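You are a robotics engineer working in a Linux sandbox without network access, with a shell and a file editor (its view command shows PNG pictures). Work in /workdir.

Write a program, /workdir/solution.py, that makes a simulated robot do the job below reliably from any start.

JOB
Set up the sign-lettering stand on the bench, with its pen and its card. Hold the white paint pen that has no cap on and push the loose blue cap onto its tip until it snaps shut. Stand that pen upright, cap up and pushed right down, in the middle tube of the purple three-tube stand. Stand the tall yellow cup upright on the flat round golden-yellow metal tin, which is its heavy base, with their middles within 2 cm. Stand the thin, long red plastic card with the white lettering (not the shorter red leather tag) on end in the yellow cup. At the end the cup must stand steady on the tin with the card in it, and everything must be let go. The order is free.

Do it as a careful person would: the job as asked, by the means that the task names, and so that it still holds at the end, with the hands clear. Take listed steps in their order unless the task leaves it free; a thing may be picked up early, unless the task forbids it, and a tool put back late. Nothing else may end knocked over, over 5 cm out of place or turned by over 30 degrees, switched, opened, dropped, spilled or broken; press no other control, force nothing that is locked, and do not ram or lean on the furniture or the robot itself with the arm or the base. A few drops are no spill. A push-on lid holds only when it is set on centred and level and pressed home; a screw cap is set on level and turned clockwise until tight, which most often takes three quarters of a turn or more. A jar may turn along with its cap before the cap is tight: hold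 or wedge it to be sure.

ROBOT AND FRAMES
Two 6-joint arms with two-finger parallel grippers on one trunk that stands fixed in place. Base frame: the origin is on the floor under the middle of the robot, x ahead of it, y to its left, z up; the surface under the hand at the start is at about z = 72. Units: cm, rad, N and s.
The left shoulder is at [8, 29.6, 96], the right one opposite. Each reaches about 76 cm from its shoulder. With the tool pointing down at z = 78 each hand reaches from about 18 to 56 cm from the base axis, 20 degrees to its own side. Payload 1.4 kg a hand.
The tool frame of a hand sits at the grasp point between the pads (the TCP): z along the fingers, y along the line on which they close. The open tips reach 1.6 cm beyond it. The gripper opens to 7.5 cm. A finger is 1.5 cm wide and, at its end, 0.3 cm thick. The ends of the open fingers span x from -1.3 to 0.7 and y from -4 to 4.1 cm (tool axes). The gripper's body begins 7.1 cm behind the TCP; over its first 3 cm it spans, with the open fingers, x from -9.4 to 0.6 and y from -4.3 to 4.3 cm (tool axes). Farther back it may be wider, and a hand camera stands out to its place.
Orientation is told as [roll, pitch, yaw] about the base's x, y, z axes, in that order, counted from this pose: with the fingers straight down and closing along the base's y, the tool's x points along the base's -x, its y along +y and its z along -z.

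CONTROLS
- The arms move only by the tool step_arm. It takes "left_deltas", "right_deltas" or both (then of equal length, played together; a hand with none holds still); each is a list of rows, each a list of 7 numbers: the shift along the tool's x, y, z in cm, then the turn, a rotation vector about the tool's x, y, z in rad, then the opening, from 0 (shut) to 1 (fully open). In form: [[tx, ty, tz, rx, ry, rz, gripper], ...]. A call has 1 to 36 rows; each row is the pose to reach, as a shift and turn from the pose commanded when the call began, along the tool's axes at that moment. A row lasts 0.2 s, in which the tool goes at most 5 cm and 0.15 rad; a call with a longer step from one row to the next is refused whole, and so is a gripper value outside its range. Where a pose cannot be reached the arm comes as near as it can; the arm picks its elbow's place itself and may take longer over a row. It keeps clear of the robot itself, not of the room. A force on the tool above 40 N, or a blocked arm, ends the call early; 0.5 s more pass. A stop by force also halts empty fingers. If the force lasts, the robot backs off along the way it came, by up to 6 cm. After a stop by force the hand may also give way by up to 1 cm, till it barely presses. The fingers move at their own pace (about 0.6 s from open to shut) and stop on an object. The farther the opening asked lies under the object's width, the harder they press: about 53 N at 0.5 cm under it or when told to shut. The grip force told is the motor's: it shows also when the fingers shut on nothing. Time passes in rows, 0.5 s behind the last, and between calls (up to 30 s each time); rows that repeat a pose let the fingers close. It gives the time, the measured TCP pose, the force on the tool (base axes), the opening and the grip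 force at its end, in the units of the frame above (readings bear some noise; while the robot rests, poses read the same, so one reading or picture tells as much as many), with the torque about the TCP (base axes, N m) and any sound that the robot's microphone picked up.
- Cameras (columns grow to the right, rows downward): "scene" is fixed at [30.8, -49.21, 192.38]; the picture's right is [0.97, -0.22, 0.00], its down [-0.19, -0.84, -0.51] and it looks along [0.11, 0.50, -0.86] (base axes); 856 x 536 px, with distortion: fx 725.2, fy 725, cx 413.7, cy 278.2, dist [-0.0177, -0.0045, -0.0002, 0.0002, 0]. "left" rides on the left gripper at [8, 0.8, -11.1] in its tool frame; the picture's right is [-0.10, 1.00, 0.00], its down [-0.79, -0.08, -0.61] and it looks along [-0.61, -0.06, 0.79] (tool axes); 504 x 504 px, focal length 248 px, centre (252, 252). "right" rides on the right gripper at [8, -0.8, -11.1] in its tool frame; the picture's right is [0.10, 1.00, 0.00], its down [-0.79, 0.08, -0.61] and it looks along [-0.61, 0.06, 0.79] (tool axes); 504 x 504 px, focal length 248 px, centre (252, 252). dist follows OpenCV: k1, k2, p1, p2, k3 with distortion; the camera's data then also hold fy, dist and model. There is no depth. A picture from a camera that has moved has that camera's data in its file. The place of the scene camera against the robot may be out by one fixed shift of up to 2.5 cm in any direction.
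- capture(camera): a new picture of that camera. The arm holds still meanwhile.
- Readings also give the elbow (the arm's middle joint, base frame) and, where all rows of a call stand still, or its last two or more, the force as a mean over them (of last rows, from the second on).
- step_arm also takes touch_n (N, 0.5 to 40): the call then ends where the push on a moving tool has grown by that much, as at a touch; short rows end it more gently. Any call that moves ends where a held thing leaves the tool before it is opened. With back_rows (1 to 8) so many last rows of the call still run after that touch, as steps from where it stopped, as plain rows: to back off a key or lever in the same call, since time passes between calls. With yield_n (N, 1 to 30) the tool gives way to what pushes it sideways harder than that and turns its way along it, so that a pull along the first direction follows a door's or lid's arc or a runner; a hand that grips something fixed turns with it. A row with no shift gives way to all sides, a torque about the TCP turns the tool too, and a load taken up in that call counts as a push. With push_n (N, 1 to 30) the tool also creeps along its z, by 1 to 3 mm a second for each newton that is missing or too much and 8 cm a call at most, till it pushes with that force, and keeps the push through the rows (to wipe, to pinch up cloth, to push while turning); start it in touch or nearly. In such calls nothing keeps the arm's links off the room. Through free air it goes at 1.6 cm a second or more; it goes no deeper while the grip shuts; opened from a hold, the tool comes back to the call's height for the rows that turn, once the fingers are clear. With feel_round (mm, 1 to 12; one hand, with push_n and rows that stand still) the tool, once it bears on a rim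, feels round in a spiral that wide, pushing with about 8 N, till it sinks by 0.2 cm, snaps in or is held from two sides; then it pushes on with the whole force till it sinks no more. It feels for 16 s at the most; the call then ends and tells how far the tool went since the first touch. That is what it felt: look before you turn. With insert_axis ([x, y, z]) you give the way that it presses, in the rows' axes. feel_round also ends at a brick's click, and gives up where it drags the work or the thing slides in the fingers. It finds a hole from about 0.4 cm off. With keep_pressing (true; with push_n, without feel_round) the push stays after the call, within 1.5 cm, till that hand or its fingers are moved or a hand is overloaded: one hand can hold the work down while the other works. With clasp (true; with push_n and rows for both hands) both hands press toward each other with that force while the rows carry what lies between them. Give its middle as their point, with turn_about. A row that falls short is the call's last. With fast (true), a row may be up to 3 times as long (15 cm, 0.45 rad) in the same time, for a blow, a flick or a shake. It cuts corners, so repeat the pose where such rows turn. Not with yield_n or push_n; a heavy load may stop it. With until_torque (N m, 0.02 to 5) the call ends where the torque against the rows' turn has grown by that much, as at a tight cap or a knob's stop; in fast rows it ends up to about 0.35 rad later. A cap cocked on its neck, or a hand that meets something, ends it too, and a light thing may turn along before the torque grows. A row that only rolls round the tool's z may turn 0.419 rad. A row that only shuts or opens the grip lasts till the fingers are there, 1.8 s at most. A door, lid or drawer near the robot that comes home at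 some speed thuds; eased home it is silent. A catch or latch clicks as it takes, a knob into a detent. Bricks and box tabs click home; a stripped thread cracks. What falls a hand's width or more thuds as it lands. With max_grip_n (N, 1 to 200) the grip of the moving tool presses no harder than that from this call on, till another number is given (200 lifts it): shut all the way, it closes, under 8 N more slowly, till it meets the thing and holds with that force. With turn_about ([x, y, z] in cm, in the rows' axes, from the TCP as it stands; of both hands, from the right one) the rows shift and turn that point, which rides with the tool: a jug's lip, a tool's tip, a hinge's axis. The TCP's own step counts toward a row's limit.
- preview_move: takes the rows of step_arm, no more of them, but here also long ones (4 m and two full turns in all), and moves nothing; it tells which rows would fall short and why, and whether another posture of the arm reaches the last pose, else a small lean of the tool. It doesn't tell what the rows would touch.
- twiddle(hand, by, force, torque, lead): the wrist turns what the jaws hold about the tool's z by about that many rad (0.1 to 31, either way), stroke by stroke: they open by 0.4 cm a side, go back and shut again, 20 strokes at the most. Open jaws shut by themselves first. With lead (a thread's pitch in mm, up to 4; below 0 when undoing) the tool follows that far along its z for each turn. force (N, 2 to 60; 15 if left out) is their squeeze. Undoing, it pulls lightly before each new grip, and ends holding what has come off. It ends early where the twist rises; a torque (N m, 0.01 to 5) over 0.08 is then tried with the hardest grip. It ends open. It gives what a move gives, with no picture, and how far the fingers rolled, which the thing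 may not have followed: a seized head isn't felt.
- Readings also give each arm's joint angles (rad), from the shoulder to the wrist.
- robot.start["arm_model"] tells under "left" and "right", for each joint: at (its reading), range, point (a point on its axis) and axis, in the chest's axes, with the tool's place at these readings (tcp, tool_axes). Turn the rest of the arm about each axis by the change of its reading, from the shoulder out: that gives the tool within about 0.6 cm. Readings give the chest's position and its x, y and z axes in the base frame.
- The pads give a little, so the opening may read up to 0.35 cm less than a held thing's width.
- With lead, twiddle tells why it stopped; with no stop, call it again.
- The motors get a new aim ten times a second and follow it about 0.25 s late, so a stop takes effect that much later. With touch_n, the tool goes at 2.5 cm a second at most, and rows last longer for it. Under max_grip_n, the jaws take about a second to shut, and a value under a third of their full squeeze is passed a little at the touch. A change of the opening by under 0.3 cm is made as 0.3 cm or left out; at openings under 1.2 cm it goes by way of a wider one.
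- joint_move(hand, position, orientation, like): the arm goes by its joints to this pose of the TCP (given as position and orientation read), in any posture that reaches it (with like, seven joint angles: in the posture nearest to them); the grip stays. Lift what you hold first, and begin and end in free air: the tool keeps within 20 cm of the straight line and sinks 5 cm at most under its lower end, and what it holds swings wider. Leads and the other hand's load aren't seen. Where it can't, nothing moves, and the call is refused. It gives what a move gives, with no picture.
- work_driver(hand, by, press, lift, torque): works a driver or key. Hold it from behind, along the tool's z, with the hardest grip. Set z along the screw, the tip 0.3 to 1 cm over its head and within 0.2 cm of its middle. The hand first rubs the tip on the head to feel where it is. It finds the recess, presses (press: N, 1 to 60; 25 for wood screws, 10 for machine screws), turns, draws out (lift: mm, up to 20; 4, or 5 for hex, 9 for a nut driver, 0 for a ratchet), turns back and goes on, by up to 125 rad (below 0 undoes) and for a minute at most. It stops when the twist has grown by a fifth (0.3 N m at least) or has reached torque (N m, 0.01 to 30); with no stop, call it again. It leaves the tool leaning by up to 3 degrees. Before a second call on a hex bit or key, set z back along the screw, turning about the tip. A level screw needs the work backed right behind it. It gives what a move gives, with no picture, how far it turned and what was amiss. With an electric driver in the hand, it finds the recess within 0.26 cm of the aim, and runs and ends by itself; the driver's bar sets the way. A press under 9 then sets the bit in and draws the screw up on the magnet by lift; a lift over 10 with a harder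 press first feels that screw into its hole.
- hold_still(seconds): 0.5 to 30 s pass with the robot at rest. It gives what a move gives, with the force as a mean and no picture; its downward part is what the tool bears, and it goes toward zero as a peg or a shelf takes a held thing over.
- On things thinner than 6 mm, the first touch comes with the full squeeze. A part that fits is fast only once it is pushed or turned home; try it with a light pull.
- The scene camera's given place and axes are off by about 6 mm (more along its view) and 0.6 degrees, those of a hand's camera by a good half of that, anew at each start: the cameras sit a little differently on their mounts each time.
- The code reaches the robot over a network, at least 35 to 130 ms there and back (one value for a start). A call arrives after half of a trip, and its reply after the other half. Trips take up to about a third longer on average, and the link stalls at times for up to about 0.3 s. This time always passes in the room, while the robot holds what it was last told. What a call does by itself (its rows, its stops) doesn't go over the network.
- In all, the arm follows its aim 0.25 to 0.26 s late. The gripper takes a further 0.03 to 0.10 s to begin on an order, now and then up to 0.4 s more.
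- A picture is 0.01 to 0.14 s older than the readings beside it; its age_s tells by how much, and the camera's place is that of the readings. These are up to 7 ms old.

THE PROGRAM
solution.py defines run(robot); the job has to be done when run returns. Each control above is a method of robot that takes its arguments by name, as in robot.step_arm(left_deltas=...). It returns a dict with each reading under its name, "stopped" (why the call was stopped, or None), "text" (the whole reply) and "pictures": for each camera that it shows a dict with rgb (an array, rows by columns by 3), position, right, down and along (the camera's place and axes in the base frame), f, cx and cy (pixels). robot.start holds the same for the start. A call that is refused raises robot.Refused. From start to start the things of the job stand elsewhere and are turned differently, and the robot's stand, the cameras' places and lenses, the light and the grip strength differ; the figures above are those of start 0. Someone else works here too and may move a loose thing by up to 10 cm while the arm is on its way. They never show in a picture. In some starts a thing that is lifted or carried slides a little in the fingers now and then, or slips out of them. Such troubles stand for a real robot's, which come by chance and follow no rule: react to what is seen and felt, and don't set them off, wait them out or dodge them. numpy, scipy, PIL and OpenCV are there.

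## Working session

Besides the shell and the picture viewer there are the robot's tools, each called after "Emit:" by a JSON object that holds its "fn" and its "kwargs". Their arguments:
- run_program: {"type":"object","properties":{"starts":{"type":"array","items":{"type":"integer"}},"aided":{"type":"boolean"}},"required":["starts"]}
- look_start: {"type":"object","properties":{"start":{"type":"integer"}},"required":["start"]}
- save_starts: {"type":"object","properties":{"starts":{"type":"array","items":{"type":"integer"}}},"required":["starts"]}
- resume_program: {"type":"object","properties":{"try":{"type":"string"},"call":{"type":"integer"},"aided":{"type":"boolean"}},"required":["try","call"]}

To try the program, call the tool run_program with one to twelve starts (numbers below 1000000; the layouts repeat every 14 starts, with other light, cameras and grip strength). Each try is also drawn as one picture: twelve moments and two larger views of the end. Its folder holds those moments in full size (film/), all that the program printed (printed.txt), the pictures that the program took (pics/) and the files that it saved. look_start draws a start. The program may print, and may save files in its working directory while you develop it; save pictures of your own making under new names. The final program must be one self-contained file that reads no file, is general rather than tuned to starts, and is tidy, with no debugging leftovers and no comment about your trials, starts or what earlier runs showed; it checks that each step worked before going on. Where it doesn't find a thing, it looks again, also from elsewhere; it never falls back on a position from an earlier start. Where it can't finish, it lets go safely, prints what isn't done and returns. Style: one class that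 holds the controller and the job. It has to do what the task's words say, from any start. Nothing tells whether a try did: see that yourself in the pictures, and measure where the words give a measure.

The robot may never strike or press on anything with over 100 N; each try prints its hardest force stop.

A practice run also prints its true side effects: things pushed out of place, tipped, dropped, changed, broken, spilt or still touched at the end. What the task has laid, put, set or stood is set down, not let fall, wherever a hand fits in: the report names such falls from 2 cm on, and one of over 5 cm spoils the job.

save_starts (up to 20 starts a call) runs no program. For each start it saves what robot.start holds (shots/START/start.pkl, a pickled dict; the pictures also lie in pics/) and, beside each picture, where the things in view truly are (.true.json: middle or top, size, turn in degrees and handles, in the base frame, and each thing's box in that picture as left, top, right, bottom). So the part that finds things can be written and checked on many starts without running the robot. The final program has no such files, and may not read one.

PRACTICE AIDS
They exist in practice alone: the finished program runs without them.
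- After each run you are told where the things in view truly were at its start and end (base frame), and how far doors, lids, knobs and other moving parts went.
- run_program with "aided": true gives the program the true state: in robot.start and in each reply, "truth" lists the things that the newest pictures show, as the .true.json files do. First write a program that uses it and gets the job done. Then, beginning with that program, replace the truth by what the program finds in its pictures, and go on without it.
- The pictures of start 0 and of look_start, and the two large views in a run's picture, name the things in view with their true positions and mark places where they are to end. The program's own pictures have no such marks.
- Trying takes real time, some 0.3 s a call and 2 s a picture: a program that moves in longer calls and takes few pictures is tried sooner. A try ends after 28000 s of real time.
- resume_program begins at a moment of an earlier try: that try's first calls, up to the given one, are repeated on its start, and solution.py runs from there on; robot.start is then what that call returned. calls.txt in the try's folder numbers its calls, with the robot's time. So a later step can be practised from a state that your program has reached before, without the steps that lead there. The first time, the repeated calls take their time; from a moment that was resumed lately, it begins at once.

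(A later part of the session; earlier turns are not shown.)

View /tmp/tin7021.png

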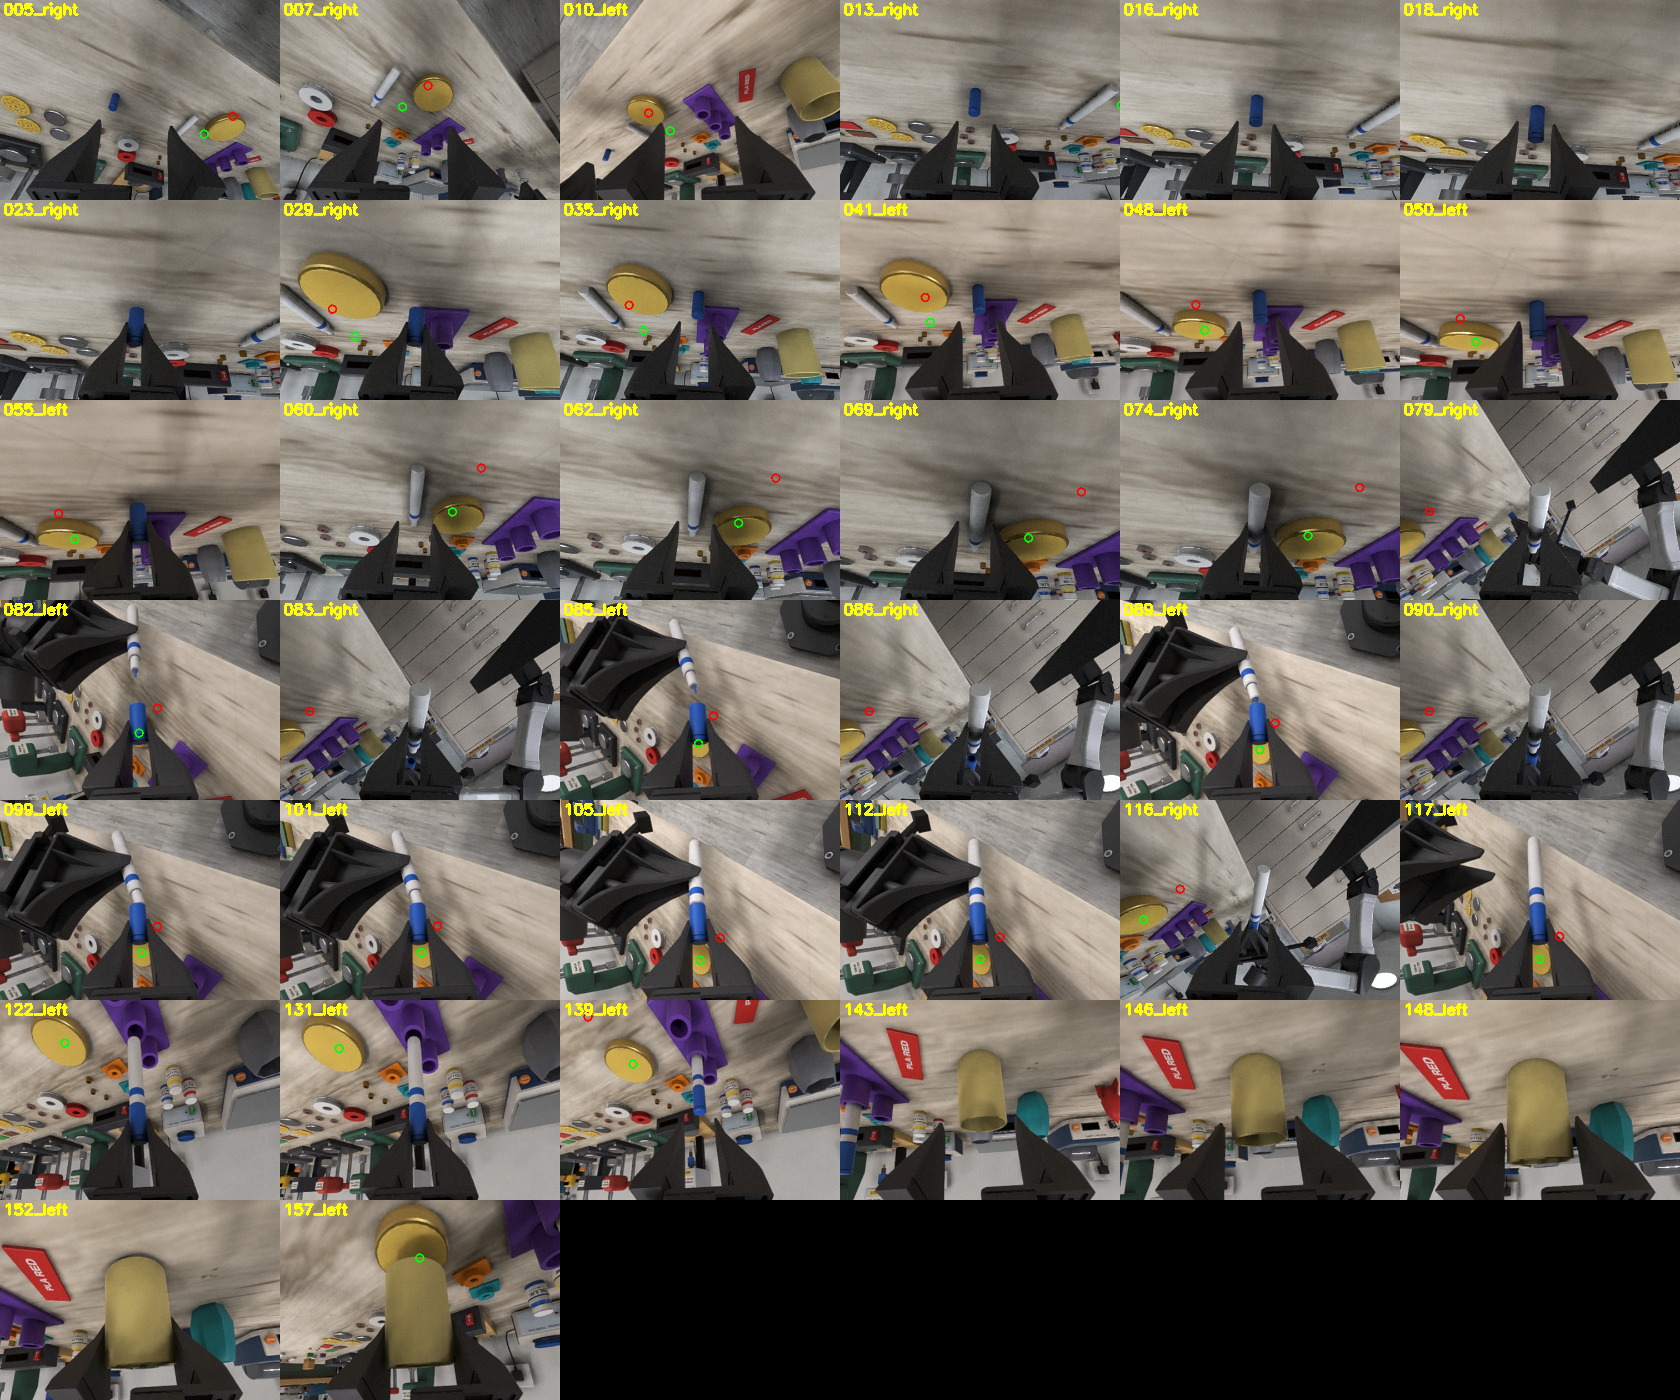

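```bash
cd /workdir && python - <<'E'
import json,glob,cv2,numpy as np
def sheet(d,lo,hi,out):
    fs=sorted(f for f in glob.glob(d+'/pics/*.png') if 'scene' not in f)
    ims=[]
    for f in [f for f in fs if lo<=int(f.split('/')[-1][:3])<=hi]:
        im=cv2.resize(cv2.imread(f)[:360],(280,200))
        cv2.putText(im,f.split('/')[-1][:-4],(3,14),0,0.5,(0,255,255),2)
        ims.append(im)
    while len(ims)%6: ims.append(np.zeros_like(ims[0]))
    cv2.imwrite(out,np.vstack([np.hstack(ims[i:i+6]) for i in range(0,len(ims),6)]))
sheet('runs/031_start5006',5,85,'/tmp/tin5006.png')
sheet('runs/032_start7018',160,300,'/tmp/card7018.png')
E
cmp solution.py bak/sol_031.py && cmp solution.py runs/032_start7018/solution.py && echo same
```

```text
same
```

View /tmp/tin5006.png

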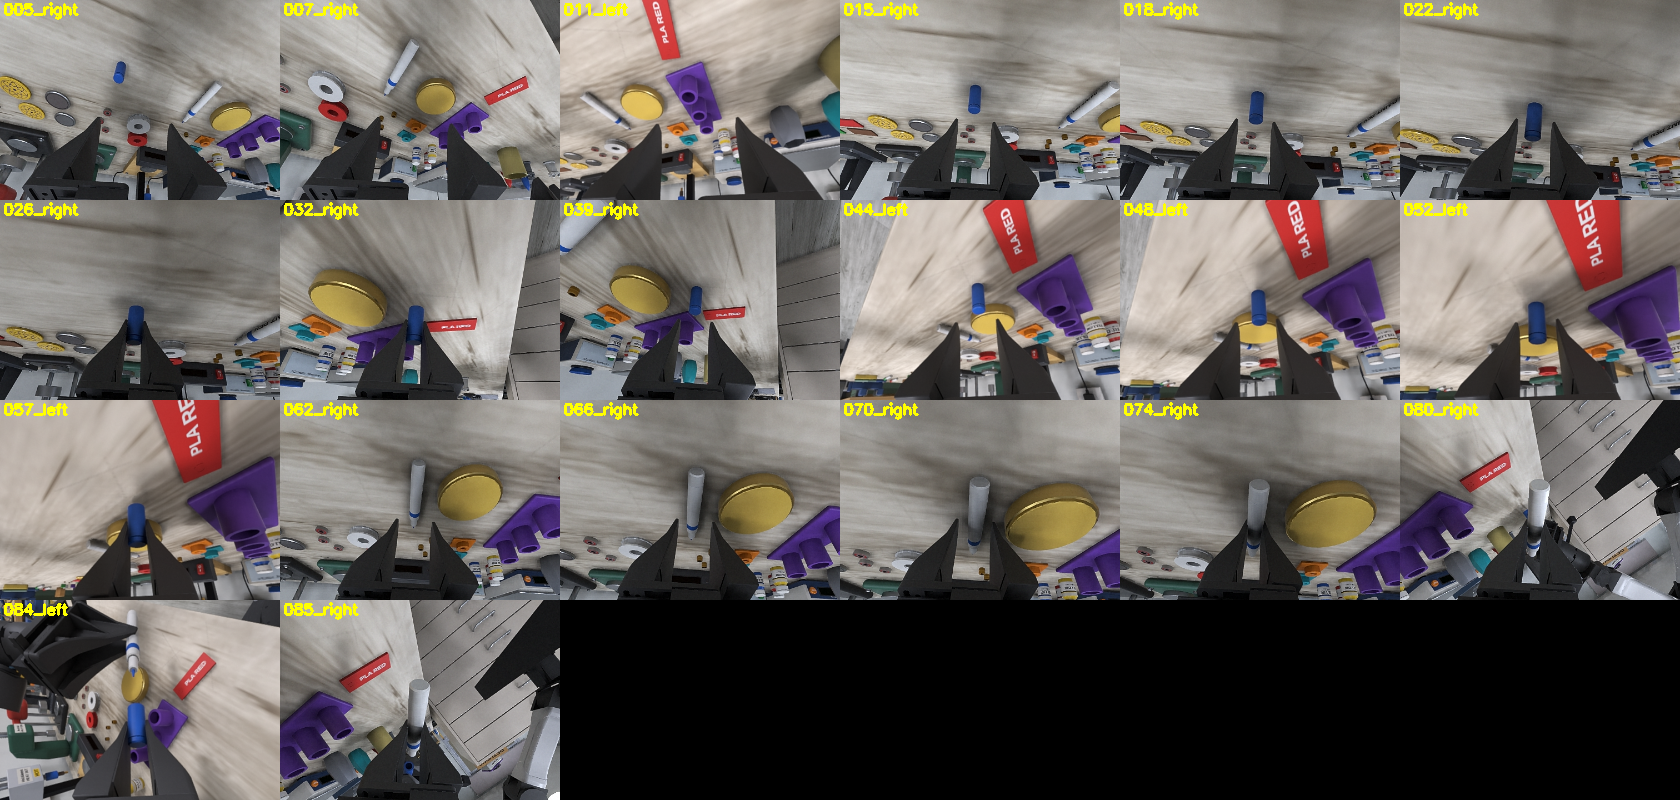

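View /tmp/card7018.png

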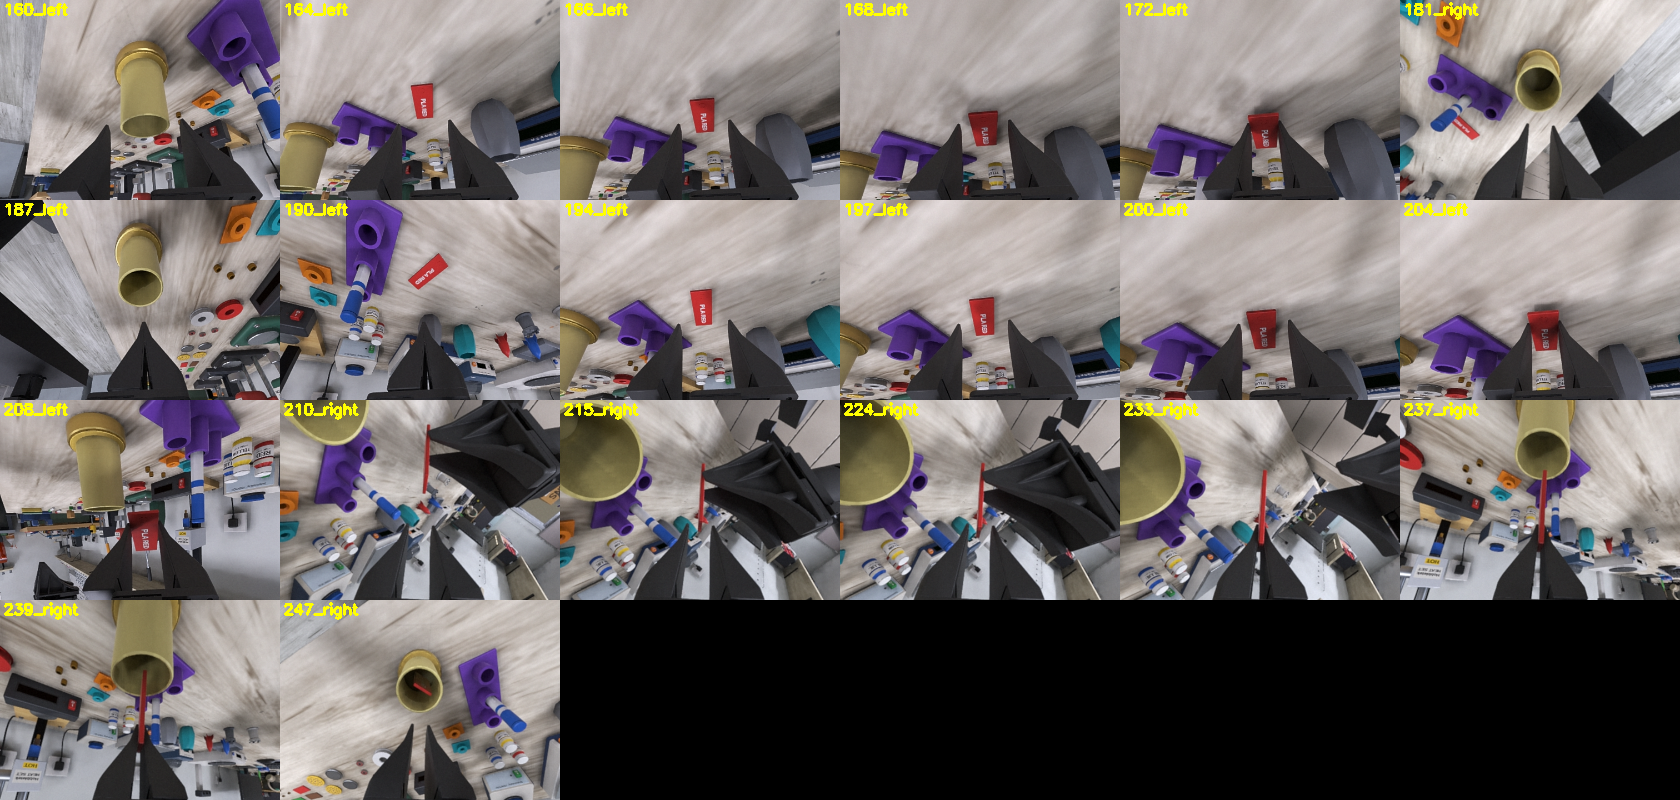

